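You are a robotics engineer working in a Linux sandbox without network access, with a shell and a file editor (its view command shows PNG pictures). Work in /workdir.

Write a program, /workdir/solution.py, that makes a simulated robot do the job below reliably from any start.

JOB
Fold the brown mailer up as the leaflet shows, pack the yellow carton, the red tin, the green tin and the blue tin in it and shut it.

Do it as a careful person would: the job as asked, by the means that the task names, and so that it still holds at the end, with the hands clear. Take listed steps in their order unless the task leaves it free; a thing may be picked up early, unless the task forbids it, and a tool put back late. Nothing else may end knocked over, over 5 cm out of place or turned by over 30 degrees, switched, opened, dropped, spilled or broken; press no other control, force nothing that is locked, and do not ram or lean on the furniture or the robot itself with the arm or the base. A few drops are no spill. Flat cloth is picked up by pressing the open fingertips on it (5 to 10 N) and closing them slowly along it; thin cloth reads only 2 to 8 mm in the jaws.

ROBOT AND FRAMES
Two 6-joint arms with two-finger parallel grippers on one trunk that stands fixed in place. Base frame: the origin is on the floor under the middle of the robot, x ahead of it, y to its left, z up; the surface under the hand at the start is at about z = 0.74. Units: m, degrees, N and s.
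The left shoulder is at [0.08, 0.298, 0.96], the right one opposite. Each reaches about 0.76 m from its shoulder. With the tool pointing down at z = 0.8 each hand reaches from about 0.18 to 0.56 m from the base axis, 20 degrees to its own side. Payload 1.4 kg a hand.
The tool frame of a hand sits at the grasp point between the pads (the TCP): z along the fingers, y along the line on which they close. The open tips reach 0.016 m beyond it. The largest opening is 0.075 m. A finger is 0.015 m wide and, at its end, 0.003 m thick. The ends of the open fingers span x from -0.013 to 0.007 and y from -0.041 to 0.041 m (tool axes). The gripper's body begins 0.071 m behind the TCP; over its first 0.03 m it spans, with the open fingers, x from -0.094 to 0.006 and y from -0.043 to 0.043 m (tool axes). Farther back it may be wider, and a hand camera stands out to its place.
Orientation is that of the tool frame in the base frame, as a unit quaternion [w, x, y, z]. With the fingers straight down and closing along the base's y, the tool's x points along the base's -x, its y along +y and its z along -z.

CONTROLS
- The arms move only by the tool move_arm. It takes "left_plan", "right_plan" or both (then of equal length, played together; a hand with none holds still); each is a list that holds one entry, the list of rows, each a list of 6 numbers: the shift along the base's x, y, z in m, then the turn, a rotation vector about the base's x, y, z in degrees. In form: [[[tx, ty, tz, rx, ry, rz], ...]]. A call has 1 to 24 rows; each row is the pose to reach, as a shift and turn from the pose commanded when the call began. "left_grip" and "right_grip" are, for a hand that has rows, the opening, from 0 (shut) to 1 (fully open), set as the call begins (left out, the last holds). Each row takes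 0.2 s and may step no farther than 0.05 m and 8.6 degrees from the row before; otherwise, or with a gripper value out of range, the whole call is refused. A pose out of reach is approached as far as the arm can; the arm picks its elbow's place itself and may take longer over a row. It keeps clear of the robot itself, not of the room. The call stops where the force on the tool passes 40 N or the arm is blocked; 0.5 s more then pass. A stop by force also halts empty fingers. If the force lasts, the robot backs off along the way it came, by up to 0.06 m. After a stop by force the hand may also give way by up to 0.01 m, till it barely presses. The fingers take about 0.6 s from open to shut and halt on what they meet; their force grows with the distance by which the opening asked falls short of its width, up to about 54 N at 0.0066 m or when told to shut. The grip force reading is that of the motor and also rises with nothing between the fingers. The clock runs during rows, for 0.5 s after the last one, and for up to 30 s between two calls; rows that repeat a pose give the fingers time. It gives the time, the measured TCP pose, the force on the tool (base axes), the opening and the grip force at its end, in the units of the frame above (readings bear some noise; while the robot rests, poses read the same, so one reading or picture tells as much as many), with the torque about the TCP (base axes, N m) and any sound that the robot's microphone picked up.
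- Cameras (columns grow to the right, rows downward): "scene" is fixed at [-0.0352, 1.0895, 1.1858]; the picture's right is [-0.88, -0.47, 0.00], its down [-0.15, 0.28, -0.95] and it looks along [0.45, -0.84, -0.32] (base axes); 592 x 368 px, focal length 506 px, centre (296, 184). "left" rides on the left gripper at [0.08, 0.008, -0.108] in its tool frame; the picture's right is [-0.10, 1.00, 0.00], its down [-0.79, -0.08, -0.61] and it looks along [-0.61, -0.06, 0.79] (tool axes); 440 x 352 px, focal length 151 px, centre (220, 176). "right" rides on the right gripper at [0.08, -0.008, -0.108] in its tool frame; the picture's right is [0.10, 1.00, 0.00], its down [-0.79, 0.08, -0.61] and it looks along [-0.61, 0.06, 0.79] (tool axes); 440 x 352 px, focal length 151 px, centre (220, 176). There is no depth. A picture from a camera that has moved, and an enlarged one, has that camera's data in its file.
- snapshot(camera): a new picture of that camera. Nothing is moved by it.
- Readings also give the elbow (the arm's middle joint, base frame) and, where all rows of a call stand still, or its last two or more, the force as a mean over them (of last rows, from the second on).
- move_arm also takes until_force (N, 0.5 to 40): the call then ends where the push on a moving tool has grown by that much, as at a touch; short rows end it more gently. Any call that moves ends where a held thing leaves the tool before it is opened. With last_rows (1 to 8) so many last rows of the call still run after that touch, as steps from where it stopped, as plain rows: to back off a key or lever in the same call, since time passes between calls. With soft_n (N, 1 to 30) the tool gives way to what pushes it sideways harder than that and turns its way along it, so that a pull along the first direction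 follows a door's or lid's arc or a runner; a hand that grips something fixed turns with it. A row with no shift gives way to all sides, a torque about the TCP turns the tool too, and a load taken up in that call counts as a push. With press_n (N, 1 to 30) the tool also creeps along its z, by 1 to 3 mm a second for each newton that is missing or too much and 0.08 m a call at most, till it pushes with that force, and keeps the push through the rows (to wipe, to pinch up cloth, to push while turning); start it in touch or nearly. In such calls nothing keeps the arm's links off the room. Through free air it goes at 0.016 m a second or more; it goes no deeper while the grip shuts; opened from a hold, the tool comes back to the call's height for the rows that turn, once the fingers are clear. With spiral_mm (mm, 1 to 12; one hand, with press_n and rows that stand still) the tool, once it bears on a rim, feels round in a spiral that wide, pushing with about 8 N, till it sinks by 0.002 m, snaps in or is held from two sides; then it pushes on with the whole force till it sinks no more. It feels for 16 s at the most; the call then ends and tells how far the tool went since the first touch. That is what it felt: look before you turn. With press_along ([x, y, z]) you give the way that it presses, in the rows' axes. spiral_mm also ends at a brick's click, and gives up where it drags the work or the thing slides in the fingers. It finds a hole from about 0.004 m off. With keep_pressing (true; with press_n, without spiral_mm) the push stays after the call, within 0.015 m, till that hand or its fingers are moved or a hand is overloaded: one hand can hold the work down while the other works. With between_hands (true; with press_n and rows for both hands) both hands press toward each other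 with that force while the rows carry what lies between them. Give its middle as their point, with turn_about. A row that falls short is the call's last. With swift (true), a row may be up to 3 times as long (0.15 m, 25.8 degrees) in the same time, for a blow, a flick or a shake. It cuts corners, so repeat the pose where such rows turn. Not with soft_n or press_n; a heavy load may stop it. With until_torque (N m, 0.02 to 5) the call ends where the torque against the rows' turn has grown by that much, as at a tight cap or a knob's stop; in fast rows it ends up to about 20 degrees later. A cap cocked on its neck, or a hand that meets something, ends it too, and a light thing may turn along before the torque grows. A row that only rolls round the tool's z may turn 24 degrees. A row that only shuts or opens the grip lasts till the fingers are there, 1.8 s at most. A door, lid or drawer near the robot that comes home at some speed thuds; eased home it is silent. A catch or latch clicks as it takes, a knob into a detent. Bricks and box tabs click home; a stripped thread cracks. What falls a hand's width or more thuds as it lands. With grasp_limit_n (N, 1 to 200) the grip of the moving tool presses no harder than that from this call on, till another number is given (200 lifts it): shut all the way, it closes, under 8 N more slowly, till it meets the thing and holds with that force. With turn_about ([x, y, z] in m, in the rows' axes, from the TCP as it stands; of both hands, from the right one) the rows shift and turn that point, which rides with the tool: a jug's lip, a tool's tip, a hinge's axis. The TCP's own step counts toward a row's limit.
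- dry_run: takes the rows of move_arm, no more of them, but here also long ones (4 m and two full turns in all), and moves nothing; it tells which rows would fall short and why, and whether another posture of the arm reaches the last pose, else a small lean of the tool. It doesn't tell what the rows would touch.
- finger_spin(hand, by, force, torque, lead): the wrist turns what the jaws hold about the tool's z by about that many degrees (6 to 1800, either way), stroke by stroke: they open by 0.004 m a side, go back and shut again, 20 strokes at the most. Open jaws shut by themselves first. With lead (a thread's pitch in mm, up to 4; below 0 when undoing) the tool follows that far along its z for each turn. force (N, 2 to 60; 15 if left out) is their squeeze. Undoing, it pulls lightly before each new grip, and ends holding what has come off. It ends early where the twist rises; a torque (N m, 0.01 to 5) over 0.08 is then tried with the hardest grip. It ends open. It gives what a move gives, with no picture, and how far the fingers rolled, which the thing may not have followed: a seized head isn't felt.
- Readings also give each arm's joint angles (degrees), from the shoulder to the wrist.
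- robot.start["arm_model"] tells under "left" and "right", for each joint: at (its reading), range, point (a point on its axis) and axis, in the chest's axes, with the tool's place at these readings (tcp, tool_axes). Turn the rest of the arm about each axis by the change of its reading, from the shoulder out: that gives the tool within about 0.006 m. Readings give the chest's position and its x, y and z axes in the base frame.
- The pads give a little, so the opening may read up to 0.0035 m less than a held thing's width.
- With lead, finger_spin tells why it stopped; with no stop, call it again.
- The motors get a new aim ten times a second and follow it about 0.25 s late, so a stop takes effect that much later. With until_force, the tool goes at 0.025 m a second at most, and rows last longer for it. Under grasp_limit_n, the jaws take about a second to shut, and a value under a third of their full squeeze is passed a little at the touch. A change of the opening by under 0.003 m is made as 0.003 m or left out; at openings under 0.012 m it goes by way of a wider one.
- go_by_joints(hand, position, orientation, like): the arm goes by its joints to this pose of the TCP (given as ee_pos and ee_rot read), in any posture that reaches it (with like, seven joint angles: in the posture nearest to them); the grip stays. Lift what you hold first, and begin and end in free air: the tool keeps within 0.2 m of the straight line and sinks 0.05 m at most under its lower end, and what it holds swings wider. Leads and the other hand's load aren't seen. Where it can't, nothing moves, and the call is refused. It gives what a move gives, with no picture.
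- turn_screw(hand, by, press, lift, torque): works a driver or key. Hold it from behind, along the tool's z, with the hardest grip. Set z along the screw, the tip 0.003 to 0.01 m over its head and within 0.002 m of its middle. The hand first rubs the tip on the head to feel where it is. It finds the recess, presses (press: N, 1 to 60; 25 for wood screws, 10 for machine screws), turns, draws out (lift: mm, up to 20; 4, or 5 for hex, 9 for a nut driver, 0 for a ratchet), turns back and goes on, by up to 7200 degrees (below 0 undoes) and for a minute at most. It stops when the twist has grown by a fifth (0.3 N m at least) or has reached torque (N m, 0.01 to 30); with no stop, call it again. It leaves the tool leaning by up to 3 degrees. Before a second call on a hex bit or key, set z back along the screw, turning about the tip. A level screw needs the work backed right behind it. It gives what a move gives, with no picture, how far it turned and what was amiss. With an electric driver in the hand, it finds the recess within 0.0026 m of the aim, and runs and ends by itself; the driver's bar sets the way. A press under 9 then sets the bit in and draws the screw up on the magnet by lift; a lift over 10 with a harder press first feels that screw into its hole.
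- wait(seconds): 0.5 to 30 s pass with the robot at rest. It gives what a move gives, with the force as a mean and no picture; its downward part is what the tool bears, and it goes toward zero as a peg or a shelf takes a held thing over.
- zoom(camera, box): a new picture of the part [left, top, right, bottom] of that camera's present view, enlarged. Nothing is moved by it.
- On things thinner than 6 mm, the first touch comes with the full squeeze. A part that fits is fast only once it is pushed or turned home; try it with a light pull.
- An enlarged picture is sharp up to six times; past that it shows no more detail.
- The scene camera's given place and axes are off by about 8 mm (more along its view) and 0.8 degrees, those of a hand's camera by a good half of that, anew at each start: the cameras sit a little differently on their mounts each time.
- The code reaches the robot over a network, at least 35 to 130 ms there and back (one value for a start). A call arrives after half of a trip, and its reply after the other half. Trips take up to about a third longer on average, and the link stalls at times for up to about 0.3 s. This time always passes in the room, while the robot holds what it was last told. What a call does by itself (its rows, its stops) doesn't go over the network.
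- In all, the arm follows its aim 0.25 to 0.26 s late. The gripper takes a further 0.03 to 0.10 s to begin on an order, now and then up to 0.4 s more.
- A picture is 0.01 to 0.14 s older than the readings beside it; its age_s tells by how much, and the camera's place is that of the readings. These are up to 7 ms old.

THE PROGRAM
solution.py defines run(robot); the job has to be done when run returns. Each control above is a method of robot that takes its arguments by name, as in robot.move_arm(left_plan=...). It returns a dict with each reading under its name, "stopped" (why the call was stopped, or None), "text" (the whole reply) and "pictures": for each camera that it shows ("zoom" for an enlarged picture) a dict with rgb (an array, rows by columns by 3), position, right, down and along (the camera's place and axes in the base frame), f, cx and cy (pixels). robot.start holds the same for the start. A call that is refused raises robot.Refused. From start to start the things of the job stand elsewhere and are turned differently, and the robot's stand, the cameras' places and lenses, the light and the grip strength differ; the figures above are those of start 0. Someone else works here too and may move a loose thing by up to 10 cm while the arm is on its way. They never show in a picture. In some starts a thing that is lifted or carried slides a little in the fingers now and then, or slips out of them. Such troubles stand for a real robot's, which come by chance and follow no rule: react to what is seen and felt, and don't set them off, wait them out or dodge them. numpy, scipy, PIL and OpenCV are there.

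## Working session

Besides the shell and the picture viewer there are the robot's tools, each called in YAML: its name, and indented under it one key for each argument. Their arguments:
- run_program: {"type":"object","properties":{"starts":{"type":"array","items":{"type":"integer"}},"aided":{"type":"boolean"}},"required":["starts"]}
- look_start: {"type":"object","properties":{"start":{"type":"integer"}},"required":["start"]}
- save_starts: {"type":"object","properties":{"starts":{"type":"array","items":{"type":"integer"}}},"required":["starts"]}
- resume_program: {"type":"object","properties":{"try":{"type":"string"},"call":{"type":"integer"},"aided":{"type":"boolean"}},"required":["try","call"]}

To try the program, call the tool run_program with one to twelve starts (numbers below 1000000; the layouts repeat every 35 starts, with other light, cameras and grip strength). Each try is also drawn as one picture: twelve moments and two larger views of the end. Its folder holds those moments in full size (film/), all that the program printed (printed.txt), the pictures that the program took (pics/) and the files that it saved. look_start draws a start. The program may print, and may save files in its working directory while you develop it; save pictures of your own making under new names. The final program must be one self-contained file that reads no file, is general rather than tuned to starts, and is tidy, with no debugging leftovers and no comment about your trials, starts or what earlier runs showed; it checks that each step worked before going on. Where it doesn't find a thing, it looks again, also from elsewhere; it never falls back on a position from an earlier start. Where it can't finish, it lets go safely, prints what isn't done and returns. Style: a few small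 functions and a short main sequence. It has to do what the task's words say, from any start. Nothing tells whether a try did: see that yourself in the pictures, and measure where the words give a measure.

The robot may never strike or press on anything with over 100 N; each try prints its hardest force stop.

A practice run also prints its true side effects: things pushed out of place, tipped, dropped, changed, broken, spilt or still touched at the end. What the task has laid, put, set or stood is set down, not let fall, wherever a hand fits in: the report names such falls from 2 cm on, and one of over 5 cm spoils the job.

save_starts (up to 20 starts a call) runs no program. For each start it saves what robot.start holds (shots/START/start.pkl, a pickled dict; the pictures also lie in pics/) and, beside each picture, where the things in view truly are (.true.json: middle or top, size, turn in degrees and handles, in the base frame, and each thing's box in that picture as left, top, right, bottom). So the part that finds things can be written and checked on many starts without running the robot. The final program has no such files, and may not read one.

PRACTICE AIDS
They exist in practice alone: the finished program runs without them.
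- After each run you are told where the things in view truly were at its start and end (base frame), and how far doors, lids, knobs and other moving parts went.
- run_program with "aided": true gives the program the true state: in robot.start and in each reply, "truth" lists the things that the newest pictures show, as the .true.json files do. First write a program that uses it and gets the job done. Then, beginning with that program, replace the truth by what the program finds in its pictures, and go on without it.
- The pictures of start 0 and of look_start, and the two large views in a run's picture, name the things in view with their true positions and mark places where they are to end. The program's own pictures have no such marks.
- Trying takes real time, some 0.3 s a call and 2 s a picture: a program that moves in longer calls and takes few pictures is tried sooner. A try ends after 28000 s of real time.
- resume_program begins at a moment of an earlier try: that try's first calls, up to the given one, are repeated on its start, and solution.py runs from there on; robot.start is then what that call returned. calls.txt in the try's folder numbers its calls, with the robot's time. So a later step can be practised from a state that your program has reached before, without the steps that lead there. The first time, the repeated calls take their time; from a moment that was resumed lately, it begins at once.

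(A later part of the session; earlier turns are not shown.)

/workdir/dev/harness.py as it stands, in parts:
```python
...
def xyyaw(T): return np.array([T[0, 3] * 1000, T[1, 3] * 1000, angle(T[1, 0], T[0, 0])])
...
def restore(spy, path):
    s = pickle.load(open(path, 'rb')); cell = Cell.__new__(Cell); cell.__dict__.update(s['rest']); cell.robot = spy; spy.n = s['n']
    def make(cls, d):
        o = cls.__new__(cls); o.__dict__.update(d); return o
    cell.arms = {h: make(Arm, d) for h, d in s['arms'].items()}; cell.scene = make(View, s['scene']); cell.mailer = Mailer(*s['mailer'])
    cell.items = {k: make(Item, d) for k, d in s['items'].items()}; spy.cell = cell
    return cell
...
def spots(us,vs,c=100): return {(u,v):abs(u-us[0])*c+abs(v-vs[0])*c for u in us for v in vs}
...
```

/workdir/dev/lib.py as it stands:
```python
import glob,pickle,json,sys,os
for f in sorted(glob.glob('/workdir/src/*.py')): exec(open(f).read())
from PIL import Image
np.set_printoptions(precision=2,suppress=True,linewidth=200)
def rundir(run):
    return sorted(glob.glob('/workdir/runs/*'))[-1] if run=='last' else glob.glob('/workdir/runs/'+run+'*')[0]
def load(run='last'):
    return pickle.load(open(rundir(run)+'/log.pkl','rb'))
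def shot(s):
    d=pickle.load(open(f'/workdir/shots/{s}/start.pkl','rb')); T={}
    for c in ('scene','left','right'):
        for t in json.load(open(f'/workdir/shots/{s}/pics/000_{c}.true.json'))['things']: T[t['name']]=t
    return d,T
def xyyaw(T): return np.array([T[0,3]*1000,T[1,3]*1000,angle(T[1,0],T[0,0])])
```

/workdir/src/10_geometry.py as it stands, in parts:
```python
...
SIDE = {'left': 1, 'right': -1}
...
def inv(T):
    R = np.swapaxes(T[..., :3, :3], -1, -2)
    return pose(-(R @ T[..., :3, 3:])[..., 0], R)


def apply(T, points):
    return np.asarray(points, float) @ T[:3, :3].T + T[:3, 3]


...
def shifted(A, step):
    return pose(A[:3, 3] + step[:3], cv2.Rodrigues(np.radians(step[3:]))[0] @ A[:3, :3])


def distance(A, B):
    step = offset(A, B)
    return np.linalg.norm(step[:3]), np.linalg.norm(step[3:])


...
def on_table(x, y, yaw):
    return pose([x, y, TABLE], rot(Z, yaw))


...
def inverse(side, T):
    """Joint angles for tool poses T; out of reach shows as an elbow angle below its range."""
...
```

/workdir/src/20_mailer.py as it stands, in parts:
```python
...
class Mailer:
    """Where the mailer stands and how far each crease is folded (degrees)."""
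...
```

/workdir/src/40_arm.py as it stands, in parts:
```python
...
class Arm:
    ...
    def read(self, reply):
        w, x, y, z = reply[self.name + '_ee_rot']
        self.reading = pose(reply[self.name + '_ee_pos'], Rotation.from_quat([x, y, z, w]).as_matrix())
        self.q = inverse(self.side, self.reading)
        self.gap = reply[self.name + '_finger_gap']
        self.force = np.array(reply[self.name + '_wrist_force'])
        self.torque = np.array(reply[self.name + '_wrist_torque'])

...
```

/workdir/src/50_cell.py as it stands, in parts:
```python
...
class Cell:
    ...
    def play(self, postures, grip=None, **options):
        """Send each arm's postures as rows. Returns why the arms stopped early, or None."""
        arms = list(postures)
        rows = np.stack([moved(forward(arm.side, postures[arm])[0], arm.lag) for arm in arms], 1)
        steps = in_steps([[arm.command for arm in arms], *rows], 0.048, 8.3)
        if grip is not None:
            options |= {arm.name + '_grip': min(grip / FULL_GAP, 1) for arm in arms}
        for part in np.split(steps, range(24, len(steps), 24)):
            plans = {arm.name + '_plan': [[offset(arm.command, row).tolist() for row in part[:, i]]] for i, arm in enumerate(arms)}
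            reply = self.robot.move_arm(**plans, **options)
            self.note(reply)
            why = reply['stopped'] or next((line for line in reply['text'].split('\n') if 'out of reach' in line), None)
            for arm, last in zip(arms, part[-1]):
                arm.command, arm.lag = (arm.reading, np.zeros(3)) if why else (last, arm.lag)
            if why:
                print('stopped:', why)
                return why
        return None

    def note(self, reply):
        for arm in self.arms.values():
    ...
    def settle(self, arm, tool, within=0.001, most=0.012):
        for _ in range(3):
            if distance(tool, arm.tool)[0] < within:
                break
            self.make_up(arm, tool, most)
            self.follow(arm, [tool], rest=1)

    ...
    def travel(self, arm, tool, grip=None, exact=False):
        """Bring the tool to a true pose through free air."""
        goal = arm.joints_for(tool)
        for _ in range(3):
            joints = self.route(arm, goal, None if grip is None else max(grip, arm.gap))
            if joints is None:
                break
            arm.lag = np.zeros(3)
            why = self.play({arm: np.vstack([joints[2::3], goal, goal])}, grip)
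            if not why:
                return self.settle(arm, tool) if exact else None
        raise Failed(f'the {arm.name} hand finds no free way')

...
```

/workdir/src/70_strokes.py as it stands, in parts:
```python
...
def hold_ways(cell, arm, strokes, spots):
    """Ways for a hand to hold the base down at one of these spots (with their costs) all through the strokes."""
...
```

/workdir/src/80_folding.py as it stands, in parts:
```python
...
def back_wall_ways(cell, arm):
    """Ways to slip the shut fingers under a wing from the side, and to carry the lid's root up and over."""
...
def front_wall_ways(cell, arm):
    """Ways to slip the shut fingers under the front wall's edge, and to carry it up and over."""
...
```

View /tmp/a.png

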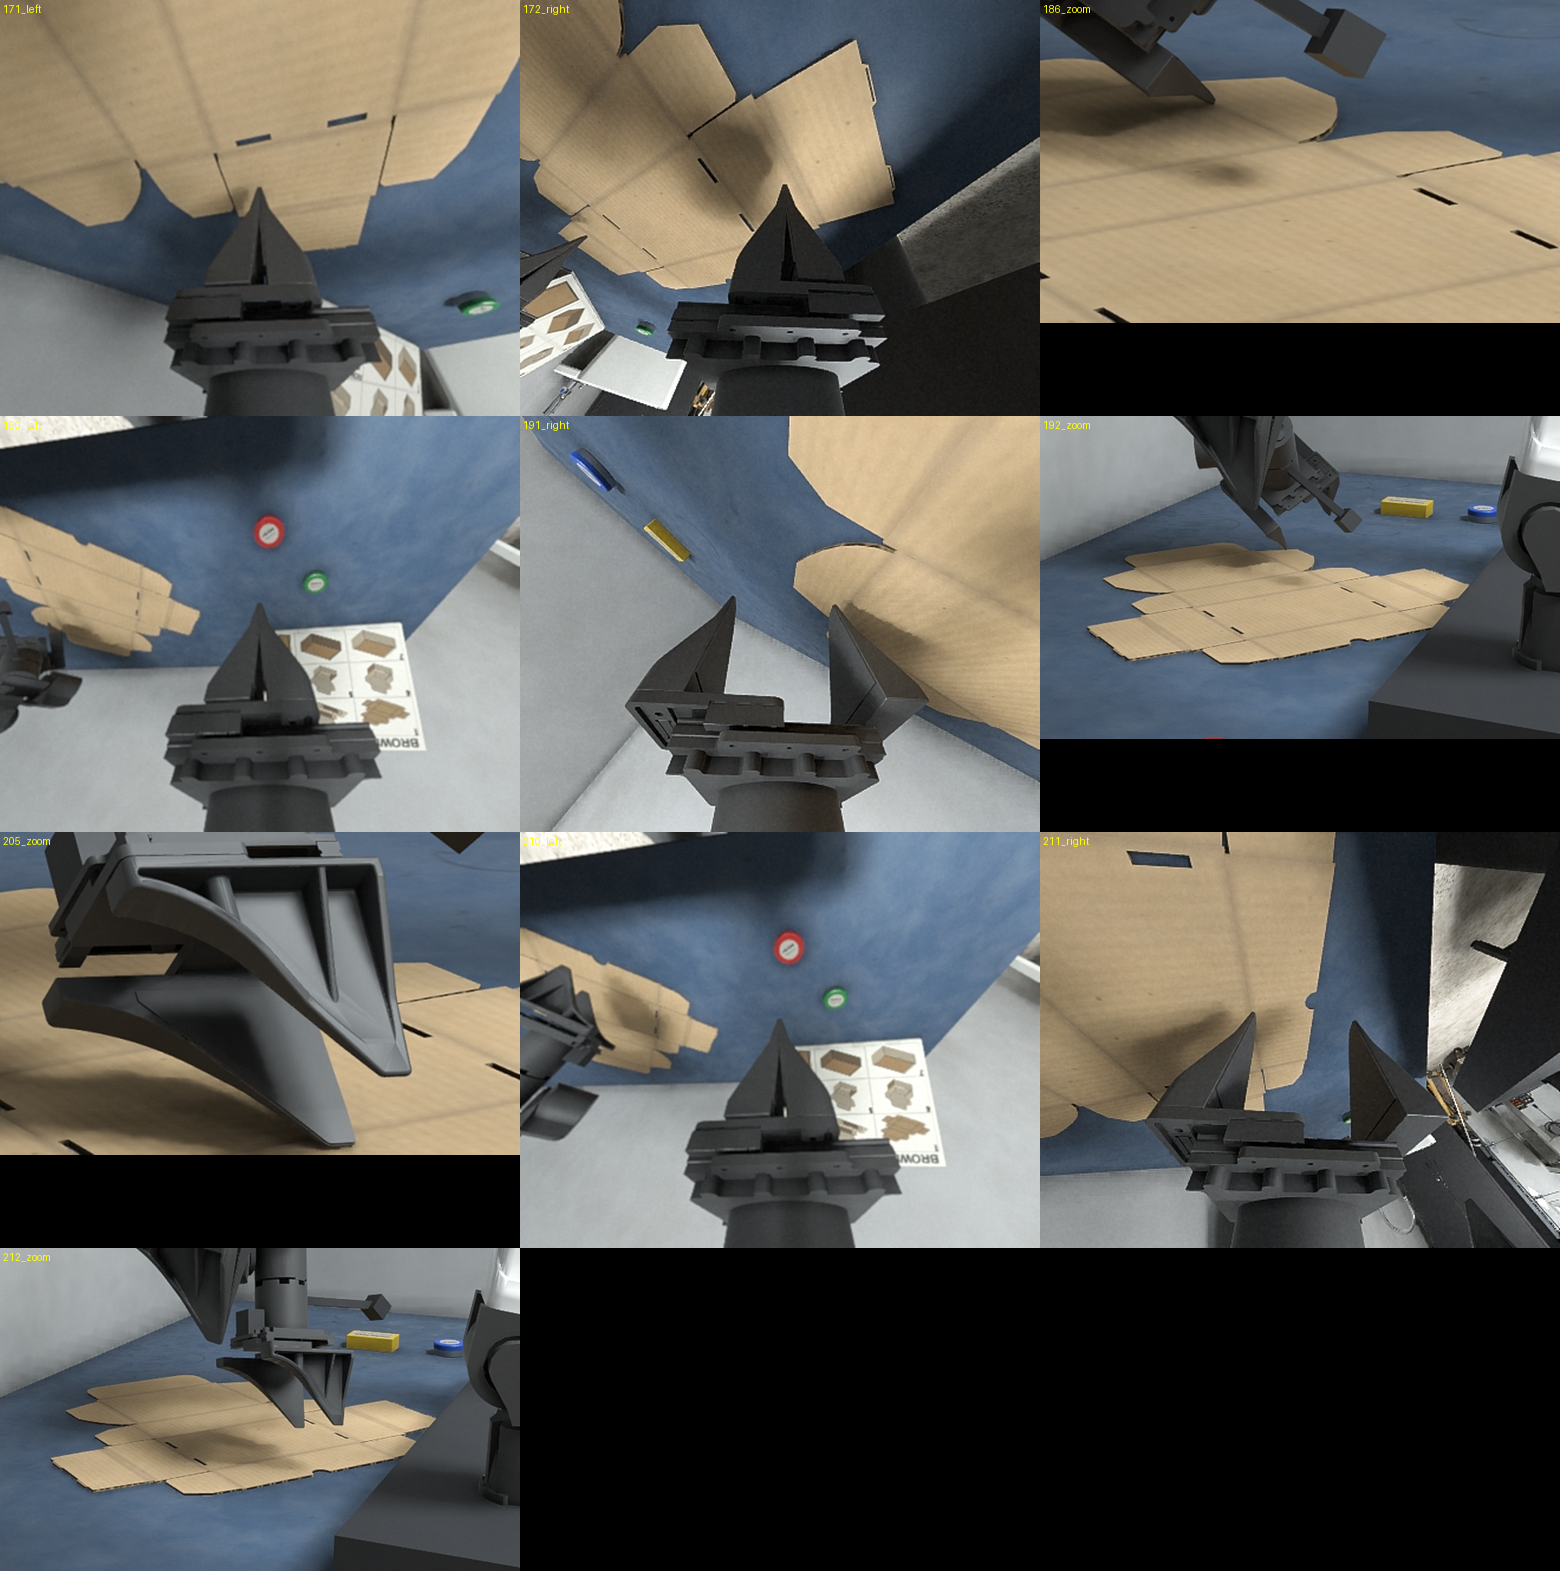

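```bash
cd /workdir && cat dev/e5.py dev/e4.py; ls runs; tail -n 60 runs/022_start14/solution.py; cat runs/022_start14/printed.txt
```

```text
def experiment(spy):
    cell = restore(spy,'/workdir/runs/027_start14/state_pinched.pkl')
    name='front'; M=cell.mailer; arm=cell.arms['right']
    hinge,axis=M.point(name,0,0),M.way(name,PANELS[name].axis)
    t0=arm.tool; y=t0[:3,1]*np.sign(t0[2,1]); a0=angle(y@M.place[:3,0],y[2]); print('tool angle',a0, M.angles[name])
    # slide back while turning, so that the blank stays off the carton
    T=lambda a: pose([-0.02,0,0])@turn_about(hinge,axis,a-a0)@t0
    cell.follow(arm,[T(a0)])
    now=a0
    def go(a,**k):
        nonlocal now
        why=cell.follow(arm,[T(b) for b in np.linspace(now,a,8)[1:]],pace=0.008,**k); now=a; return why
    for a,dwell,back in ((100,0,56),(100,0,56),(100,30,56),(100,60,60),(138,0,74),(138,30,76)):
        print(go(a,rest=1),arm.force,arm.torque); peek(cell,f'turned {a}')
        for _ in range(dwell//30): spy.wait(seconds=30)
        if dwell: peek(cell,'dwelt')
        go(back); peek(cell,'back')
        cell.follow(arm,[T(back)],grip=0.025,rest=3); peek(cell,'open')
        cell.follow(arm,[T(back)],grip=0,rest=3); print(arm.force)
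def experiment(spy):
    cell = restore(spy,'/workdir/runs/022_start14/state_pried.pkl')
    name='front'; M=cell.mailer
    out=M.place[:3,:3]@-X
    best_=[]
    for arm in cell.arms.values():
      for a_end in (150,140,130,120):
        ways=[];cost=[]
        for along in (-0.06,-0.03,0.03,0.06):
          for slant in range(-45,46,15):
            for sign in (1,-1):
              for lam in (12,20,28):
                P=lambda a,r=0.028: pinch_pose(M.folded({name:a}),name,along,r,slant,sign)
                R=P(90-lam)[:3,:3]; tip=R@(TIP-sign*Y*FULL_GAP/2); down=unit(R[:,2]-M.way(name,Y)*(R[:,2]@M.way(name,Y)))
                low=0.011-0.008*abs(sind(slant))
                E=lambda a,pre=0.003: pose(M.folded({name:a}).point(name,along,0.0646,-CARD/2)+down*low-out*pre-tip,R)
                ways.append([E(14,-0.008),E(14,0.001),E(25),E(36),E(46,0.006),P(90-lam),P(90),P((90+a_end)/2),P(a_end)]); cost.append((150-a_end)/3+(28-lam)/3+abs(slant)/15)
        ways=np.array(ways)
        shapes=[M.folded({name:a}) for a in (14,14,25,36,46,70,90,(90+a_end)/2,a_end)]
        best_+=rank(cell,arm,ways,shapes,FULL_GAP*0.9,np.array(cost),[name,'base'],count=2,depth=0.06)
    s=best(best_,'x'); print([(b.arm.name,round(b.score,1),b.shapes[-1].angles[name]) for b in best_])
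    full=s.tools; s=Stroke(s.arm,full[:7],s.shapes[:7],FULL_GAP,s.score)
    s,h=with_hold(cell,[s],[(u,v) for u in (-0.02,0.02) for v in (-0.08,-0.04,0,0.04,0.08)],'x')
    arm=s.arm; print(arm.name,full[0][:3,2],full[-1][:3,2])
    cell.park(arm); hold_down(cell,h)
    print(cell.gaps(arm,arm.joints_for(np.array([up(full[0],d) for d in (0,0.01,0.02,0.03)])),FULL_GAP)*1000)
    cell.travel(arm,up(full[0],0.025),FULL_GAP,exact=True); cell.follow(arm,[full[0]]); peek(cell,'start')
    print(cell.follow(arm,full[1:5],pace=0.005),arm.force); peek(cell,'lifted')
    mid=shifted(full[4],offset(full[4],full[5])/2)
    print(cell.follow(arm,[mid],grip=0.045,pace=0.01),arm.force); peek(cell,'half')
    print(cell.follow(arm,[full[5]],grip=0,pace=0.01,rest=3),arm.force,arm.gap); peek(cell,'pinched')
    let_go(cell,h.arm); cell.park(h.arm); sync(cell)
    mark(cell,'pinched')
    hinge,axis=M.point(name,0,0),M.way(name,PANELS[name].axis)
    aend=90+distance(full[6],full[8])[1]
    T=lambda a: turn_about(hinge,axis,a-90)@full[6]
    for a in (90,110,aend):
        print(cell.follow(arm,[T(b) for b in np.linspace(90 if a>90 else 80,a,5)],pace=0.008,rest=2),arm.force,arm.torque); peek(cell,f'turned {a}')
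        cell.follow(arm,[T(b) for b in np.linspace(a,80,5)],pace=0.008)
        cell.follow(arm,[T(80)],grip=FULL_GAP,rest=4); peek(cell,'open')
        spy.wait(seconds=5); peek(cell,'open+5')
        cell.follow(arm,[T(80)],grip=0,rest=4); peek(cell,'shut')
002_start3
003_start3
004_start3
005_start5
006_start3
006_start5
007_start4
008_start14
009_start14
010_start14
011_start14
012_start14
013_start14
014_start14
015_start14
016_start14
017_start14
018_start14
019_start14
020_start14
021_start14
022_start14
023_start14
024_start14
025_start14
026_start14
027_start14
028_start14
029_start14
030_start14
        pickle.dump(LOG, open('log.pkl', 'wb'))
def pick(cell, arm, paths, gap=0):
    """paths: dict name -> list of tool poses; choose by room."""
    best=None
    other=cell.other(arm)
    for k,p in paths.items():
        q=arm.joints_for(np.array(p)); b=arm.balls(q,gap)
        s=min(joint_room(q).min()/400, cell.fixed_gaps(b).min(), ball_gaps(coarse(b),coarse(other.balls(other.q))).min(),0.04)
        if best is None or s>best[0]+1e-4: best=(s,k,p)
    print('   pick',arm.name,best[1],f'{best[0]*1000:.0f}')
    return best[2]
def at(p,R,tip=TIP): return pose(np.asarray(p)-R@tip,R)
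def up(T,d): return pose([0,0,d])@T
def patched(spy):
    cell = restore(spy,'/workdir/runs/008_start14/state_cal.pkl')
    for a in cell.arms.values(): a.eye=pose([0.0026,0,-0.0029])@a.eye
    return cell
def true_mailer(cell):
    p=true_place(cell.robot.truth)
    return p
def tang(cell,name,c=None,w=0.2):
    scene_zoom(cell,c,w); return true_angles(cell.robot.truth).get(name)
def resync(cell,bias=np.array([-4,-1,-0.5])):
    p=true_place(cell.robot.truth)[:3]+bias; cell.mailer=Mailer(on_table(p[0]/1000,p[1]/1000,p[2]),cell.mailer.angles)
def arc_ways(cell, arm, name, hinge, a0, a1, r, alongs, keep):
    M=cell.mailer; shapes=[M.folded({hinge:a}) for a in np.linspace(a0,a1,9)]
    R=ORIENTATIONS[keep]; ways=[]
    for along in alongs:
        steps=[touch(R,s.point(name,along,r,-CARD/2),s.way(name,-Z)) for s in shapes]
        low=touch(R,M.point(name,along,r)*[1,1,0]+[0,0,TABLE+0.001],Z)
        steps=[moved(low,0.018*M.way(name,PANELS[name].out)*[1,1,0]),low]+steps[1:]
        ways.append(np.stack(steps,1))
    ways=np.concatenate(ways)
    return rank(cell,arm,ways,[M]+shapes,0,0,[name],count=4)
def sync(cell,p=None):
    scene_zoom(cell,p); cell.mailer=cell.mailer.folded(true_angles(cell.robot.truth)); resync(cell)
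def experiment(spy):
    cell = restore(spy,'/workdir/runs/012_start14/state_held.pkl')
    L,Rr=cell.arms['left'],cell.arms['right']
    cell.follow(L,[up(L.tool,0.05)],pace=0.02)
    pry_up(cell,'front',0.0646,[-0.06,-0.03,0.03,0.06])
    peek(cell,'pried'); sync(cell)
    mark(cell,'pried')
    for a1 in (60,90,105,120):
        a0=max(cell.mailer.angles['front']-10,0)
        keep=(ORIENTATIONS[:,:,2]@cell.mailer.place[:3,0]>0.35)&(ORIENTATIONS[:,2,2]<-0.5)
        t=time.time()
        strokes=[s for arm in cell.arms.values() for s in arc_ways(cell,arm,'front','front',a0,a1,0.054,[-0.05,0.05],keep)]
        print(len(strokes))
        s,h=with_hold(cell,strokes,[(u,v) for u in (0,0.03) for v in (-0.07,-0.035,0,0.035,0.07)],'x')
        print(time.time()-t,s.arm.name,s.score,h.score,s.tools[0][:3,:3].T[1:].ravel(),h.tools[0][:3,2])
        if a1>60: s.tools=s.tools[[2]+list(range(2,10))]; s.tools[0]=moved(s.tools[0],-0.015*cell.mailer.way('front',Z))
        cell.park(s.arm); hold_down(cell,h)
        cell.travel(s.arm,moved(s.tools[0],0.006*Z),0,exact=True); f0=s.arm.force
        why=cell.follow(s.arm,s.tools,pace=0.006,rest=2); print(why,f0,s.arm.force)
        peek(cell,f'pushed {a1}')
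        n=min(7,max(2,int(45/((a1-a0)/8))))
        cell.follow(s.arm,s.tools[::-1][1:n+1],pace=0.008); peek(cell,'back'); sync(cell)
        let_go(cell,h.arm); cell.park(s.arm); peek(cell,'free'); sync(cell)
        mark(cell,f'f{a1}')
pry front right 6.660079596446638 39.5 [ 0.   0.2 -1. ]
[-5.2 -2.8 25.2] 0.0706
[-5.7 -1.4 18.2] 0.0702 None 10.5
[ 1.5  3.3 16.6] 0.0617 None 20.7
[-3.2 -1.8 10.6] 0.0605 None 30.6
[-3.3 -1.4  9.1] 0.0599 None 40.8
[81] pried: [393.  16.  -2. 742.   0.] front=14
== pried: call 82
1
2.490845203399658 left 2.371615099345952 12.0 [ 0.9  0.2  0.3  0.3 -0.2 -0.9] [ 0.   0.6 -0.8]
None [ 0.8 -1.9 -1.2] [-0.5 -0.7 -3.1]
[92] pushed 60: [402.  19.  -4. 741.   0.] front=17
[94] back: [402.  19.  -4. 741.   0.] front=8
[98] free: [402.  20.  -4. 742.   0.] front=12
== f60: call 99
6
2.201862335205078 left 12.0 12.0 [ 0.9  0.2  0.3  0.3 -0.2 -0.9] [ 0.2  0.5 -0.8]
None [-6.2 -0.8 20.2] [-3.1  1.6  0.1]
[114] pushed 90: [408.  25.  -3. 741.   0.] front=7
[116] back: [408.  25.  -3. 741.   0.] front=7
[120] free: [408.  25.  -3. 741.   0.] front=7
== f90: call 121
8
2.114131212234497 left 12.0 12.0 [ 0.9  0.2  0.3  0.3 -0.2 -0.9] [ 0.2  0.5 -0.8]
stopped in row 3 (left hand): the force on the tool passed its limit at 46 N (the readings are from after the stop); the commanded pose is now the measured one [-9.1  5.8 30.2] [-3.6  0.7 13.1]
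[133] pushed 105: [412.  27.  -3. 742.   0.] 
[135] back: [412.  27.  -3. 741.   0.] front=7
[139] free: [412.  27.  -3. 741.   0.] front=7
== f105: call 140
8
1.8499364852905273 left 12.0 12.0 [ 0.9  0.2  0.3  0.3 -0.2 -0.9] [-0.2  0.7 -0.7]
None [ 1.2  6.2 19.4] [-3.4  3.9 -0.1]
[156] pushed 120: [409.  26.  -2. 741.   0.] front=7
[158] back: [409.  26.  -2. 741.   0.] front=7
[162] free: [409.  26.  -2. 741.   0.] front=7
== f120: call 163
```

```bash
cd /workdir && cat > dev/t.py <<'E'
exec(open('/workdir/dev/lib.py').read())
exec(open('/workdir/dev/harness.py').read())
class S: pass
cell=restore(S(),'/workdir/runs/030_start14/state_dragged.pkl')
L=load('030')
a=cell.arms['right']
M=cell.mailer
for e in L:
    if e['n']==159: M=restore(S(),'/workdir/runs/030_start14/state_wing.pkl').mailer
    if e['n']>=141 and e['name']=='move_arm':
        a.read(e['r'])
        T=inv(M.place)@a.tool
        g=a.gap/2
        print(e['n'],{k:v for k,v in e['kw'].items() if 'plan' not in k},*[apply(T,[x,s*g,0.016])*1000 for s in(1,-1) for x in (-0.008,0.006)],a.force,a.gap,e['r']['right_gripper_force'])
E
python3 dev/t.py
```

```text
141 {} [  -9.1 -160.6   24.9] [   2.5 -168.5   25.1] [  -9.1 -160.6   24.9] [   2.5 -168.5   25.1] [ 1.3  2.2 -1.9] 0.0 42.2
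142 {'right_grip': 1.0} [187.2 -54.2 115.9] [177.2 -56.7 106.4] [ 205.8 -126.9  115.4] [ 195.8 -129.4  105.9] [-6.3 -2.3  1.7] 0.0751 0.2
143 {'right_grip': 1.0} [210.6 -98.5  33. ] [198.8 -98.5  25.4] [ 207.5 -173.5   37.2] [ 195.7 -173.4   29.6] [-1.5 -0.3  1.1] 0.0751 0.0
144 {} [212.2 -90.   13. ] [200.4 -90.    5.5] [ 209.1 -164.9   17.6] [ 197.3 -164.9   10.1] [-3.3 -2.   1.3] 0.0751 0.0
145 {} [212.3 -89.9  13. ] [200.4 -89.9   5.5] [ 209.2 -164.8   17.6] [ 197.4 -164.8   10.1] [-3.4 -1.6  2. ] 0.0751 0.2
146 {} [212.3 -89.9  13. ] [200.4 -89.9   5.5] [ 209.2 -164.8   17.6] [ 197.4 -164.8   10.1] [-3.4 -1.1  1.5] 0.0751 0.0
147 {} [212.3 -89.8  13. ] [200.5 -89.8   5.5] [ 209.2 -164.7   17.6] [ 197.4 -164.7   10.1] [-2.9 -1.8  1.7] 0.0751 0.0
148 {} [220.3 -86.8   8.6] [208.8 -86.6   0.7] [ 216.6 -161.1   12.4] [ 205.  -160.9    4.6] [-9.2 -1.  23.4] 0.0745 0.1
149 {} [220.4 -87.    8.2] [208.8 -86.9   0.3] [ 216.8 -161.1   12.1] [ 205.2 -161.     4.2] [-9.1 -0.4 26.4] 0.0743 0.1
150 {'grasp_limit_n': 14, 'right_grip': 0.6666666666666667} [222.3 -88.9   8.7] [210.8 -88.4   0.7] [ 219.4 -145.1    9.7] [ 207.9 -144.7    1.7] [-6.3  2.  20.5] 0.0563 11.1
151 {} [221.8 -92.5  11.4] [210.3 -97.9   5.5] [ 218.5 -127.1   48.5] [ 207.1 -132.4   42.5] [-3.3 -2.6  5.8] 0.0508 0.1
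153 {} [221.5 -97.8  10.9] [ 210.1 -100.6    3.3] [ 218.  -143.2   32.9] [ 206.6 -146.    25.3] [3.6 4.7 9.2] 0.0506 0.1
154 {'grasp_limit_n': 200, 'right_grip': 1.0} [221.6 -96.4   9.7] [210.2 -99.6   2.2] [ 216.7 -161.3   44.9] [ 205.3 -164.5   37.4] [-3.4  1.9 15.1] 0.074 0.0
155 {} [ 196.9 -104.5   28.9] [ 185.6 -107.9   21.4] [ 188.6 -166.5   69.4] [ 177.2 -169.8   62. ] [ 0.6 -0.7 -3.2] 0.0745 0.0
159 {} [ 192.7 -101.    29.1] [ 181.5 -104.7   21.6] [ 186.2 -163.2   69.5] [ 174.9 -166.9   62.1] [-0.8 -0.4 -0.7] 0.0745 0.0
160 {'right_grip': 1.0} [-132.1    9.6   21.6] [-132.    -4.3   19.6] [-58.2   8.7  30.9] [-58.1  -5.1  28.9] [-1.1  0.3 -1.1] 0.0745 0.0
161 {'right_grip': 1.0} [-132.     9.7   21.6] [-131.9   -4.1   19.6] [-58.1   8.9  31.1] [-58.   -5.   29.1] [ 0.3  1.8 -1.1] 0.0745 0.0
162 {} [-131.4   20.5    5.5] [-131.3    6.6    3.4] [-57.5  19.6  14.8] [-57.4   5.8  12.7] [-4.2 -4.5  1.4] 0.0745 0.0
163 {} [-131.5   20.5    5.5] [-131.4    6.7    3.4] [-57.5  19.7  14.8] [-57.4   5.9  12.7] [-3.5 -3.   2. ] 0.0745 0.0
164 {} [-131.4   20.6    5.5] [-131.3    6.8    3.4] [-57.5  19.8  14.8] [-57.4   5.9  12.7] [-2.5 -3.8  1.6] 0.0745 0.1
165 {} [-131.4   20.6    5.5] [-131.3    6.8    3.4] [-57.5  19.8  14.8] [-57.4   5.9  12.7] [-2.8 -2.   1.3] 0.0745 0.0
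166 {} [-132.4   19.9   -0.1] [-132.3    6.    -2.1] [-58.7  19.4   8.4] [-58.6   5.5   6.4] [-0.9 -0.7 23.8] 0.0742 0.0
167 {} [-133.    19.8   -0.4] [-132.8    5.9   -2.3] [-59.3  19.4   8. ] [-59.1   5.6   6. ] [-1.  -2.4 26.9] 0.0742 0.1
168 {'grasp_limit_n': 14, 'right_grip': 0.6666666666666667} [-130.1   19.8   -0.5] [-130.     5.9   -2.4] [-81.3  19.6   3. ] [-81.2   5.7   1. ] [-1.4  0.6 24.3] 0.049 0.1
169 {} [-104.2   21.2   41.3] [-106.     7.3   40.2] [-70.6  19.7   6. ] [-72.4   5.9   4.9] [-5.8 -1.3  4.3] 0.0488 0.0
171 {} [-119.    21.1   21.3] [-119.9    7.2   19.4] [-73.5  20.3   4.1] [-74.5   6.4   2.2] [ 4.7  2.1 10.8] 0.0486 0.0
172 {'grasp_limit_n': 200, 'right_grip': 1.0} [-138.    21.2   31.9] [-139.1    7.4   30.1] [-70.   19.5   3.2] [-71.1   5.6   1.4] [-0.6  0.8 15.8] 0.0738 0.1
173 {} [-125.7   -6.    58.4] [-126.7  -19.8   56.4] [-54.7  -8.1  35.8] [-55.8 -21.9  33.8] [ 5.6  4.9 -1.9] 0.0745 0.1
```

```bash
cd /workdir && cat > dev/fr.py <<'E'
exec(open('/workdir/dev/lib.py').read())
exec(open('/workdir/dev/harness.py').read())
class S: pass
cell=restore(S(),'/workdir/runs/029_start14/state_cleared.pkl')
L=load('030')
out={h:[] for h in SIDE}
for e in L:
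    if e['name']!='move_arm': continue
    for h,a in cell.arms.items():
        k=e['kw'].get(h+'_plan')
        if not k: continue
        rows=[shifted(a.command,np.array(r)) for r in k[0]]
        q0=a.q.copy(); a.read(e['r'])
        qs=inverse(a.side,np.array([a.command]+rows))
        a.command=rows[-1]
        if e['r']['stopped'] or 'out of reach' in e['r']['text']: a.command=a.reading
        if h=='right': print(e['n'],'cmd move',qs[-1]-qs[0],'err',qs[-1]-a.q,'F',a.force,'T',a.torque*10)
print(L[-8]['r']['text'])
E
python3 dev/fr.py
```

```text
89 cmd move [ 16.9  25.9  27.2 -31.5 -18.7  74.2] err [ 0.1 -0.2  0.2 -0.1 -0.1  0.4] F [-2.4 -1.2  2.4] T [-0.6  0.   0.4]
91 cmd move [  0.3   9.2   1.6 -11.   -0.1   0.3] err [ 0.4  0.   0.1 -0.3 -0.3  0.7] F [-1.2 -0.3  0.9] T [0.  0.2 0.1]
92 cmd move [ 0.3  2.6  0.1 -2.9 -0.1  0.4] err [ 0.4  0.2  0.2 -0.5 -0.3  0.8] F [-2.6 -0.1  1.7] T [-0.7 -0.1  0.4]
93 cmd move [0. 0. 0. 0. 0. 0.] err [-0.1  0.1  0.2 -0.4 -0.2  0.1] F [-1.2  0.4  0.9] T [ 0.1  0.1 -0.5]
94 cmd move [ -0.2 -11.9  -1.7  13.7   0.   -0.2] err [-0.1 -0.2  0.2 -0.1 -0.2 -0. ] F [ 0.3  0.5 -2.9] T [ 0.5 -0.3 -0.1]
95 cmd move [ -28.6   16.6  -33.4   11.1   35.2 -107.4] err [-0.  -0.1 -0.1  0.4  0.4 -0.3] F [-4.5  2.  -0.3] T [ 0.1 -0.8 -0.1]
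96 cmd move [ -8.4   4.8  -9.7   3.2  10.2 -31.3] err [-0.2 -0.4  0.4  0.   0.5 -0.4] F [1.2 0.3 0.4] T [ 0.5 -0.4 -0.2]
97 cmd move [ -0.3   8.2   3.7 -12.    0.   -0.4] err [-0.1  0.   0.4 -0.6  0.5 -0.2] F [-2.6  1.8  0.7] T [ 0.4 -0.4 -0.3]
98 cmd move [ 0.1  2.5 -0.3 -2.1 -0.   0.1] err [-0.1  0.2  0.4 -1.  -1.2 -0.1] F [-3.2  2.6  7.2] T [ 0.2 -0.1  0. ]
99 cmd move [-0.  -0.2 -0.   0.2  0.  -0. ] err [-0.2  0.1 -0.1 -0.1 -1.  -0.2] F [1.1 0.  1.6] T [-0.2  0.4  0.2]
100 cmd move [ -0.  -10.5  -3.3  13.8   0.   -0. ] err [-0.1 -0.3 -0.2  0.4 -0.8 -0.3] F [-1.   0.2 -2.4] T [-0.8  0.5 -0.2]
104 cmd move [ 62.7   3.1  -1.8  -5.9 -23.3 106.9] err [-0.3  0.   0.3 -0.4 -0.5 -0. ] F [-3.3 -3.4  0.8] T [-0.5 -0.4  0.2]
105 cmd move [ 3.5  0.2 -0.1 -0.3 -1.3  5.9] err [ 0.2 -0.2  0.5 -0.6 -0.1  0.4] F [1.1 0.  1.6] T [-0.3 -0.2  0.4]
106 cmd move [ 0.3  2.7  1.3 -4.   0.   0.3] err [ 0.2 -0.3  0.8 -0.9 -0.   0.5] F [ 0.  -1.5  2.3] T [-0.4  0.3  0.3]
109 cmd move [ 0.   1.5  0.4 -1.9 -0.   0. ] err [ 0.2  0.1  0.8 -1.2 -0.   0.5] F [-1.3 -2.4  8.7] T [-0.3 -0.9 -0.1]
110 cmd move [ 0.   0.3  0.1 -0.3 -0.   0. ] err [ 0.2  0.2  0.9 -1.6 -0.1  0.4] F [-1.1 -1.  10.8] T [-0.6  0.  -0.2]
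111 cmd move [-3.7 -5.9 11.4 -5.4 -0.   8.8] err [-0.1  0.7  0.4  2.   1.7 -0.5] F [ 4.5  3.3 10.7] T [-0.1  0.9  0.2]
112 cmd move [-4.8 -6.8 12.8 -6.  -0.   7.6] err [-0.1  0.2  1.   2.8  3.2 -0.8] F [ 4.7  2.5 12.3] T [0.7 0.5 0.5]
113 cmd move [-1.7 -2.1  3.8 -1.7 -0.   4.6] err [ 0.   0.3  0.8  2.8  3.3 -0.7] F [3.6 4.3 8.4] T [ 1.5 -0.1  0.2]
114 cmd move [-1.5 -1.9  3.4 -1.5 -0.   4.8] err [-0.1  0.5  0.5  3.4  3.3 -0.6] F [4.7 3.2 6.4] T [1.2 0.3 0.9]
115 cmd move [ 0.7  1.3 -1.2  4.2  3.3  0.2] err [ 0.2  0.1  0.3  1.6  2.4 -0.5] F [ 2.6  4.  19.7] T [ 0.  -1.3 -0.1]
116 cmd move [-0.3 -5.4 -1.7  5.1 -2.4  0.4] err [ 0.1 -0.6 -0.8 -3.1 -3.3  0.3] F [ 0.5  1.5 -2.8] T [ 0.3 -0.5 -0.1]
124 cmd move [   7.4   -5.4    1.1    0.9   -4.4 -107.7] err [ -0.4   6.  -10.1   8.5  -3.3  -0.8] F [ 0.1 -0.6  2.5] T [ 0.4  0.6 -0.6]
125 cmd move [ 10.    2.7   1.3   1.    7.  -34.2] err [  0.8   6.6 -11.7  10.6   0.1   0.9] F [-1.2 -1.3  0.7] T [0.4 0.7 0.3]
126 cmd move [ 0.4  5.2 -1.9 -3.3  0.   0.4] err [  0.7   5.8 -11.9  11.5   0.    1.1] F [-2.5 -3.2  1.1] T [0.  0.6 0. ]
127 cmd move [ 0. -0.  0.  0.  0.  0.] err [  0.8   5.8 -11.9  11.6   0.    1.1] F [-2.5 -2.1  0.9] T [0.5 0.6 0.1]
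128 cmd move [ 0. -0.  0.  0.  0.  0.] err [  0.7   5.8 -11.9  11.5   0.    1.3] F [-1.8 -2.   2. ] T [0.3 0.6 0.1]
129 cmd move [-0.  0. -0. -0. -0. -0.] err [  0.7   5.9 -11.9  11.5   0.1   1.2] F [ 0.4 -0.2  0.3] T [0.  0.4 0.4]
132 cmd move [ 0.   2.   0.5 -2.5 -0.   0. ] err [  0.5   6.3 -11.6  10.6  -0.6   0.9] F [-6.1  0.2 21.6] T [-0.2  1.2 -0.1]
133 cmd move [-0.2  0.2 -0.4  0.2  0.   2.6] err [  0.3   6.1 -11.4  10.4  -0.8   1.4] F [-7.1  2.2 24.8] T [-0.7  1.6  0.7]
134 cmd move [-0.1  0.9 -1.3  0.4  0.   2.8] err [  0.1   6.2 -11.3   9.7  -1.5   1.1] F [-8.2  1.7 26.5] T [-0.3  1.3  1.3]
135 cmd move [ 0.   0.3 -0.2 -0.   0.   1.4] err [  0.1   6.2 -11.5  10.1  -2.4   0.8] F [-3.5  2.3 25.2] T [0.3 2.9 0.6]
136 cmd move [ 0.1  0.2 -0.2 -0.   0.   1.6] err [ -0.1   6.3 -11.8  10.6  -3.1   1.1] F [-5.3  0.8 28.7] T [0.1 2.8 1.3]
137 cmd move [ 0.1  0.   0.1 -0.1  0.   0.1] err [ -0.1   6.3 -11.7  10.6  -3.3   1. ] F [-4.1  0.9 28.1] T [0.4 3.  0.8]
138 cmd move [ -0.  -12.4  10.2  -3.1   3.3  -1.1] err [  0.3   5.5 -11.   10.7  -0.8   0.8] F [ 2.1  2.8 -1.7] T [ 0.4  0.3 -0.1]
142 cmd move [-24.1   4.  -20.7 -16.3  14.1 100.5] err [-0.7  1.3 -2.9 -0.3 -5.3 -0.6] F [-6.3 -2.3  1.7] T [ 0.5 -0.2  0.9]
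143 cmd move [-4.5 12.9 -4.6  5.7  3.3 12.9] err [-0.2 -0.1 -1.  -2.  -4.5 -0.9] F [-1.5 -0.3  1.1] T [ 0.4 -0.2  0.6]
144 cmd move [ 1.   4.3 -2.2 -1.8  0.4  0.9] err [ 0.1 -0.1 -1.1 -2.4 -4.3 -0.6] F [-3.3 -2.   1.3] T [0.1 0.1 0.4]
145 cmd move [ 0.  0.  0. -0.  0.  0.] err [ 0.1 -0.1 -1.1 -2.5 -4.3 -0.6] F [-3.4 -1.6  2. ] T [-0.4  0.4  0. ]
146 cmd move [ 0. -0.  0. -0.  0.  0.] err [ 0.1 -0.1 -1.1 -2.5 -4.2 -0.6] F [-3.4 -1.1  1.5] T [0.5 0.9 0.4]
147 cmd move [ 0. -0.  0. -0.  0.  0.] err [ 0.1 -0.1 -1.  -2.5 -4.3 -0.6] F [-2.9 -1.8  1.7] T [0.5 0.7 0.6]
148 cmd move [ 0.   2.4  0.5 -2.9  0.   0. ] err [ 0.1  0.9 -0.4 -2.5 -5.4 -0.7] F [-9.2 -1.  23.4] T [ 7.1 -3.1  3.1]
149 cmd move [ 0.   0.3  0.  -0.3  0.   0. ] err [ 0.1  1.2 -0.4 -2.7 -5.4 -0.5] F [-9.1 -0.4 26.4] T [ 7.9 -3.2  3.4]
150 cmd move [0. 0. 0. 0. 0. 0.] err [-0.   0.9 -0.6 -0.7 -4.7 -1.3] F [-6.3  2.  20.5] T [ 4.1 -1.4  1.7]
151 cmd move [ 11.   37.4 -71.   73.3  27.9   9.2] err [ 0.3  0.5 -4.  -1.  -6.2 -3.7] F [-3.3 -2.6  5.8] T [ 1.3 -1.3  0. ]
153 cmd move [ -4.7 -25.9  45.8 -42.4 -12.4  -7.1] err [-0.2 -0.3 -0.7 -2.1 -7.3 -2.4] F [3.6 4.7 9.2] T [ 1.2 -1.2 -0.2]
154 cmd move [ 0.  0.  0.  0.  0. -0.] err [-0.1 -0.1 -0.7 -4.  -9.  -1.8] F [-3.4  1.9 15.1] T [ 2.8 -2.7  0.5]
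155 cmd move [ 3.8 -2.2 -2.1 12.8  9.   6.9] err [ 0.4 -1.5 -1.2 -2.8 -3.6 -3.2] F [ 0.6 -0.7 -3.2] T [0.9 0.  0.1]
160 cmd move [ 29.4  -5.6   5.1  -9.5 -44.7 -54.2] err [-2.3  3.8 -9.3  5.9 -6.  -2.1] F [-1.1  0.3 -1.1] T [-0.2 -0.5 -0.6]
161 cmd move [0. 0. 0. 0. 0. 0.] err [-2.4  3.8 -9.3  6.  -6.2 -2.2] F [ 0.3  1.8 -1.1] T [-0.5 -0.2 -0.8]
162 cmd move [ 0.   4.3 -3.3 -1.   0.   0. ] err [ -2.2   4.4 -10.1   6.4  -6.   -2. ] F [-4.2 -4.5  1.4] T [-0.6  0.2 -0.6]
163 cmd move [-0.   0.2 -0.1 -0.1 -0.  -0. ] err [ -2.3   4.5 -10.1   6.3  -6.   -2. ] F [-3.5 -3.   2. ] T [-0.1 -0.5 -0.1]
164 cmd move [-0.   0.1 -0.  -0.1 -0.  -0. ] err [ -2.3   4.6 -10.1   6.2  -6.   -2. ] F [-2.5 -3.8  1.6] T [-0.6 -0.1 -0.8]
165 cmd move [ 0.  0. -0. -0.  0.  0.] err [ -2.2   4.6 -10.1   6.2  -6.   -2. ] F [-2.8 -2.   1.3] T [-0.6  0.  -0.5]
166 cmd move [ 0.   1.9  0.7 -2.5  0.   0. ] err [-2.1  5.6 -9.3  4.1 -5.4 -1.8] F [-0.9 -0.7 23.8] T [2.  8.3 0. ]
167 cmd move [ 0.   0.2  0.1 -0.3  0.   0. ] err [-2.2  5.8 -9.2  3.7 -5.2 -1.7] F [-1.  -2.4 26.9] T [3.6 8.8 0.1]
168 cmd move [0. 0. 0. 0. 0. 0.] err [-2.4  5.4 -9.1  3.7 -2.8 -2.2] F [-1.4  0.6 24.3] T [1.7 7.8 0.2]
169 cmd move [-19.1  21.8 -33.2  34.8 -49.7 -22.5] err [ -0.5  10.7 -19.4  12.5  -3.1  -4.3] F [-5.8 -1.3  4.3] T [-0.1  0.5 -0.7]
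171 cmd move [  8.6 -17.2  24.5 -24.7  23.4  14.3] err [ -1.3   7.  -12.1   7.   -3.5  -2.4] F [ 4.7  2.1 10.8] T [-2.4 -0.4  0.1]
172 cmd move [ 0. -0.  0. -0. -0.  0.] err [ -1.4   7.2 -11.9   6.2  -1.5  -3.1] F [-0.6  0.8 15.8] T [-3.6 -3.2  0. ]
173 cmd move [ -0.8 -11.3  10.2   0.6   1.3   0.6] err [ -1.5   5.8 -10.6   7.2  -5.1  -1.7] F [ 5.6  4.9 -1.9] T [-0.2  0.4  0. ]
t: 339.3
left_ee_pos: [0.2836, 0.3526, 0.9753]
left_ee_rot: [0.1, -0.023, 0.994, -0.022]
left_wrist_force: [0.5, -0.4, 0.0]
left_mean force: [0.31, -0.24, -0.09]
left_wrist_torque: [0.02, 0.01, 0.03]
left_finger_gap: 0.0
left_gripper_force: 42.9
left_joint angles: [-14.7, -9.7, 0.0, 113.6, 65.5, 84.8, -11.7]
left_elbow: [0.036, 0.2938, 1.22]
right_ee_pos: [0.347, 0.0049, 0.7742]
right_ee_rot: [-0.104, -0.398, 0.828, 0.381]
right_wrist_force: [-5.8, -1.3, 4.3]
right_mean force: [-6.27, -1.49, 4.06]
right_wrist_torque: [-0.01, 0.05, -0.07]
right_finger_gap: 0.0488
right_gripper_force: 0.0
right_joint angles: [31.9, 62.2, 0.0, 68.8, 58.4, 44.3, -23.4]
right_elbow: [0.275, -0.166, 1.083]
right joints allow a turn about the tool's z of: [150.0, -90.0]
chest position: [-0.0, -0.0, 0.9599]
chest axes: [[1.0, 0.0, 0.0], [0.0, 1.0, 0.0], [0.0, 0.0, 1.0]]
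```

```bash
cd /workdir && cat > dev/t.py <<'E'
exec(open('/workdir/dev/lib.py').read())
L=load('030')
for e in L:
    if e['n']==114: print(e['r']['text']); print(e['r'].keys(), e['r']['stopped'])
import re
seen=set()
for r in ['009','012','022','027','029']:
    for e in load(r):
        for line in e['r']['text'].split('\n'):
            if not re.match(r'(left|right)_|t:|chest',line):
                k=re.sub(r'[-\d.]+','#',line)
                if k not in seen: seen.add(k); print(r,e['n'],line)
E
python3 dev/t.py
```

```text
t: 248.8
left_ee_pos: [0.4886, 0.0471, 0.759]
left_ee_rot: [-0.018, -0.206, 0.978, 0.011]
left_wrist_force: [1.1, 0.4, 8.7]
left_wrist_torque: [0.12, 0.02, 0.1]
left_finger_gap: 0.0
left_gripper_force: 42.9
left_joint angles: [26.5, 85.1, 0.0, 15.3, 82.1, 89.7, 50.3]
left_elbow: [0.3129, 0.174, 0.9829]
left hand out of reach, approached as far as the arm can: row 4 (row 4: the arm can't take that pose from this posture; short by 0.006 m and 1.0 degrees)
right_ee_pos: [0.324, -0.1515, 0.759]
right_ee_rot: [0.021, 0.328, 0.943, 0.057]
right_wrist_force: [4.7, 3.2, 6.4]
right_wrist_torque: [0.12, 0.03, 0.09]
right_finger_gap: 0.0
right_gripper_force: 43.0
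right_joint angles: [20.3, 27.0, 0.0, 128.4, 18.6, 86.4, 58.8]
right_elbow: [0.191, -0.2521, 1.195]
left joints allow a turn about the tool's z of: [0.0, 0.0]
right joints allow a turn about the tool's z of: [60.0, -190.0]
chest position: [-0.0002, 0.0001, 0.9598]
chest axes: [[1.0, 0.0, 0.0002], [0.0, 1.0, -0.0001], [-0.0002, 0.0001, 1.0]]
dict_keys(['stopped', 'text', 't', 'left_ee_pos', 'left_ee_rot', 'left_wrist_force', 'left_wrist_torque', 'left_finger_gap', 'left_gripper_force', 'left_joint angles', 'left_elbow', 'left hand out of reach, approached as far as the arm can', 'right_ee_pos', 'right_ee_rot', 'right_wrist_force', 'right_wrist_torque', 'right_finger_gap', 'right_gripper_force', 'right_joint angles', 'right_elbow', "left joints allow a turn about the tool's z of", "right joints allow a turn about the tool's z of", 'chest position', 'chest axes', 'truth', 'pictures']) None
009 46 left joints allow a turn about the tool's z of: [110.0, -140.0]
009 47 right joints allow a turn about the tool's z of: [80.0, -160.0]
009 57 taken
009 67 stops so far: 1, the hardest at 40 N
009 67 stopped in row 2 (right hand): the force on the tool passed its limit at 40 N (the readings are from after the stop); the commanded pose is now the measured one
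009 125 stopped in row 3 (left hand): the force on the tool passed its limit at 40 N (the readings are from after the stop); the commanded pose is now the measured one
009 165 3.27 times; it has an f, cx and cy of its own
027 108 right hand out of reach, approached as far as the arm can: row 1 (row 1: the arm can't take that pose from this posture; short by 0.0 m and 4.0 degrees)
```

```bash
cd /workdir && python3 - <<'E'
import re
p='src/50_cell.py'; s=open(p).read()
s=s.replace("""            why = reply['stopped'] or next((line for line in reply['text'].split('\\n') if 'out of reach' in line), None)
            for arm, last in zip(arms, part[-1]):
                arm.command, arm.lag = (arm.reading, np.zeros(3)) if why else (last, arm.lag)
            if why:
                print('stopped:', why)
                return why
        return None
""","""            short = [arm for arm in arms if reply['stopped'] or f'{arm.name} hand out of reach' in reply['text']]
            for arm, last in zip(arms, part[-1]):
                arm.command, arm.lag = (arm.reading, np.zeros(3)) if arm in short else (last, arm.lag)
            if short:
                print('stopped:', reply['stopped'] or [line for line in reply['text'].split('\\n') if 'out of reach' in line])
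                return reply['stopped'] or 'out of reach'
        return None
""")
s=s.replace("""            if not why:
                return self.settle(arm, tool) if exact else None
""","""            if np.max(np.divide(distance(arm.command, arm.reading), (0.008, 2.2))) > 1:
                print('resync', arm.name, distance(arm.command, arm.reading))
                arm.command = arm.reading
            elif not why:
                return self.settle(arm, tool) if exact else None
""")
open(p,'w').write(s)
E
cat > dev/t.py <<'E'
exec(open('/workdir/dev/lib.py').read())
exec(open('/workdir/dev/harness.py').read())
class S: pass
cell=restore(S(),'/workdir/runs/030_start14/state_front.pkl')
print(xyyaw(cell.leaflet),{k:xyyaw(v.place) for k,v in cell.items.items()})
for place in [(0.408,-0.065,-36),(0.40,-0.06,-40),(0.40,-0.10,-40),(0.38,-0.10,-40),(0.38,-0.14,-40),(0.38,-0.06,-50),(0.38,-0.1,-30)]:
    cell.mailer=Mailer(on_table(*place),{'front':14,'right wing':14})
    t=time.time()
    st=back_wall_ways(cell,cell.arms['right'])
    print(place,[round(s.score,1) for s in st],[[round(h.score,1) for h in hold_ways(cell,cell.arms['left'],[s],spots((-0.03,-0.045,-0.015),(-0.04,-0.01,0.02)))] for s in st],time.time()-t)
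    st=front_wall_ways(cell,cell.arms['left'])
    print('   front',[round(s.score,1) for s in st])
E
python3 dev/t.py
```

```text
[592.4 252.6   2. ] {'red tin': array([309., 358., 120.]), 'yellow carton': array([ 423., -599.,    0.]), 'green tin': array([418., 447.,  90.]), 'blue tin': array([ 300., -600.,   30.])}
(0.408, -0.065, -36) [np.float64(1.3), np.float64(1.1), np.float64(0.5)] [[], [], []] 3.215911865234375
   front [np.float64(6.0), np.float64(4.5), np.float64(4.4)]
(0.4, -0.06, -40) [np.float64(1.3), np.float64(1.1), np.float64(0.5)] [[], [], []] 3.1661596298217773
   front [np.float64(6.0), np.float64(5.5), np.float64(4.5)]
(0.4, -0.1, -40) [np.float64(1.3), np.float64(1.1), np.float64(0.5)] [[], [], []] 2.6830952167510986
   front [np.float64(6.0), np.float64(5.5), np.float64(4.6)]
(0.38, -0.1, -40) [np.float64(1.3), np.float64(1.1), np.float64(0.5)] [[], [], []] 2.9857683181762695
   front [np.float64(4.4), np.float64(0.6), np.float64(-0.7)]
(0.38, -0.14, -40) [np.float64(1.3), np.float64(1.1), np.float64(0.5)] [[], [], []] 2.6512184143066406
   front [np.float64(4.4), np.float64(1.4), np.float64(1.2)]
(0.38, -0.06, -50) [np.float64(0.3), np.float64(0.1), np.float64(-0.5)] [[np.float64(-8.5)], [np.float64(-8.5)], [np.float64(-8.5)]] 3.8053009510040283
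   front [np.float64(7.0), np.float64(6.7), np.float64(6.0)]
(0.38, -0.1, -30) [np.float64(1.3), np.float64(1.1), np.float64(0.5)] [[], [], []] 3.1401870250701904
   front [np.float64(-9.0)]
```

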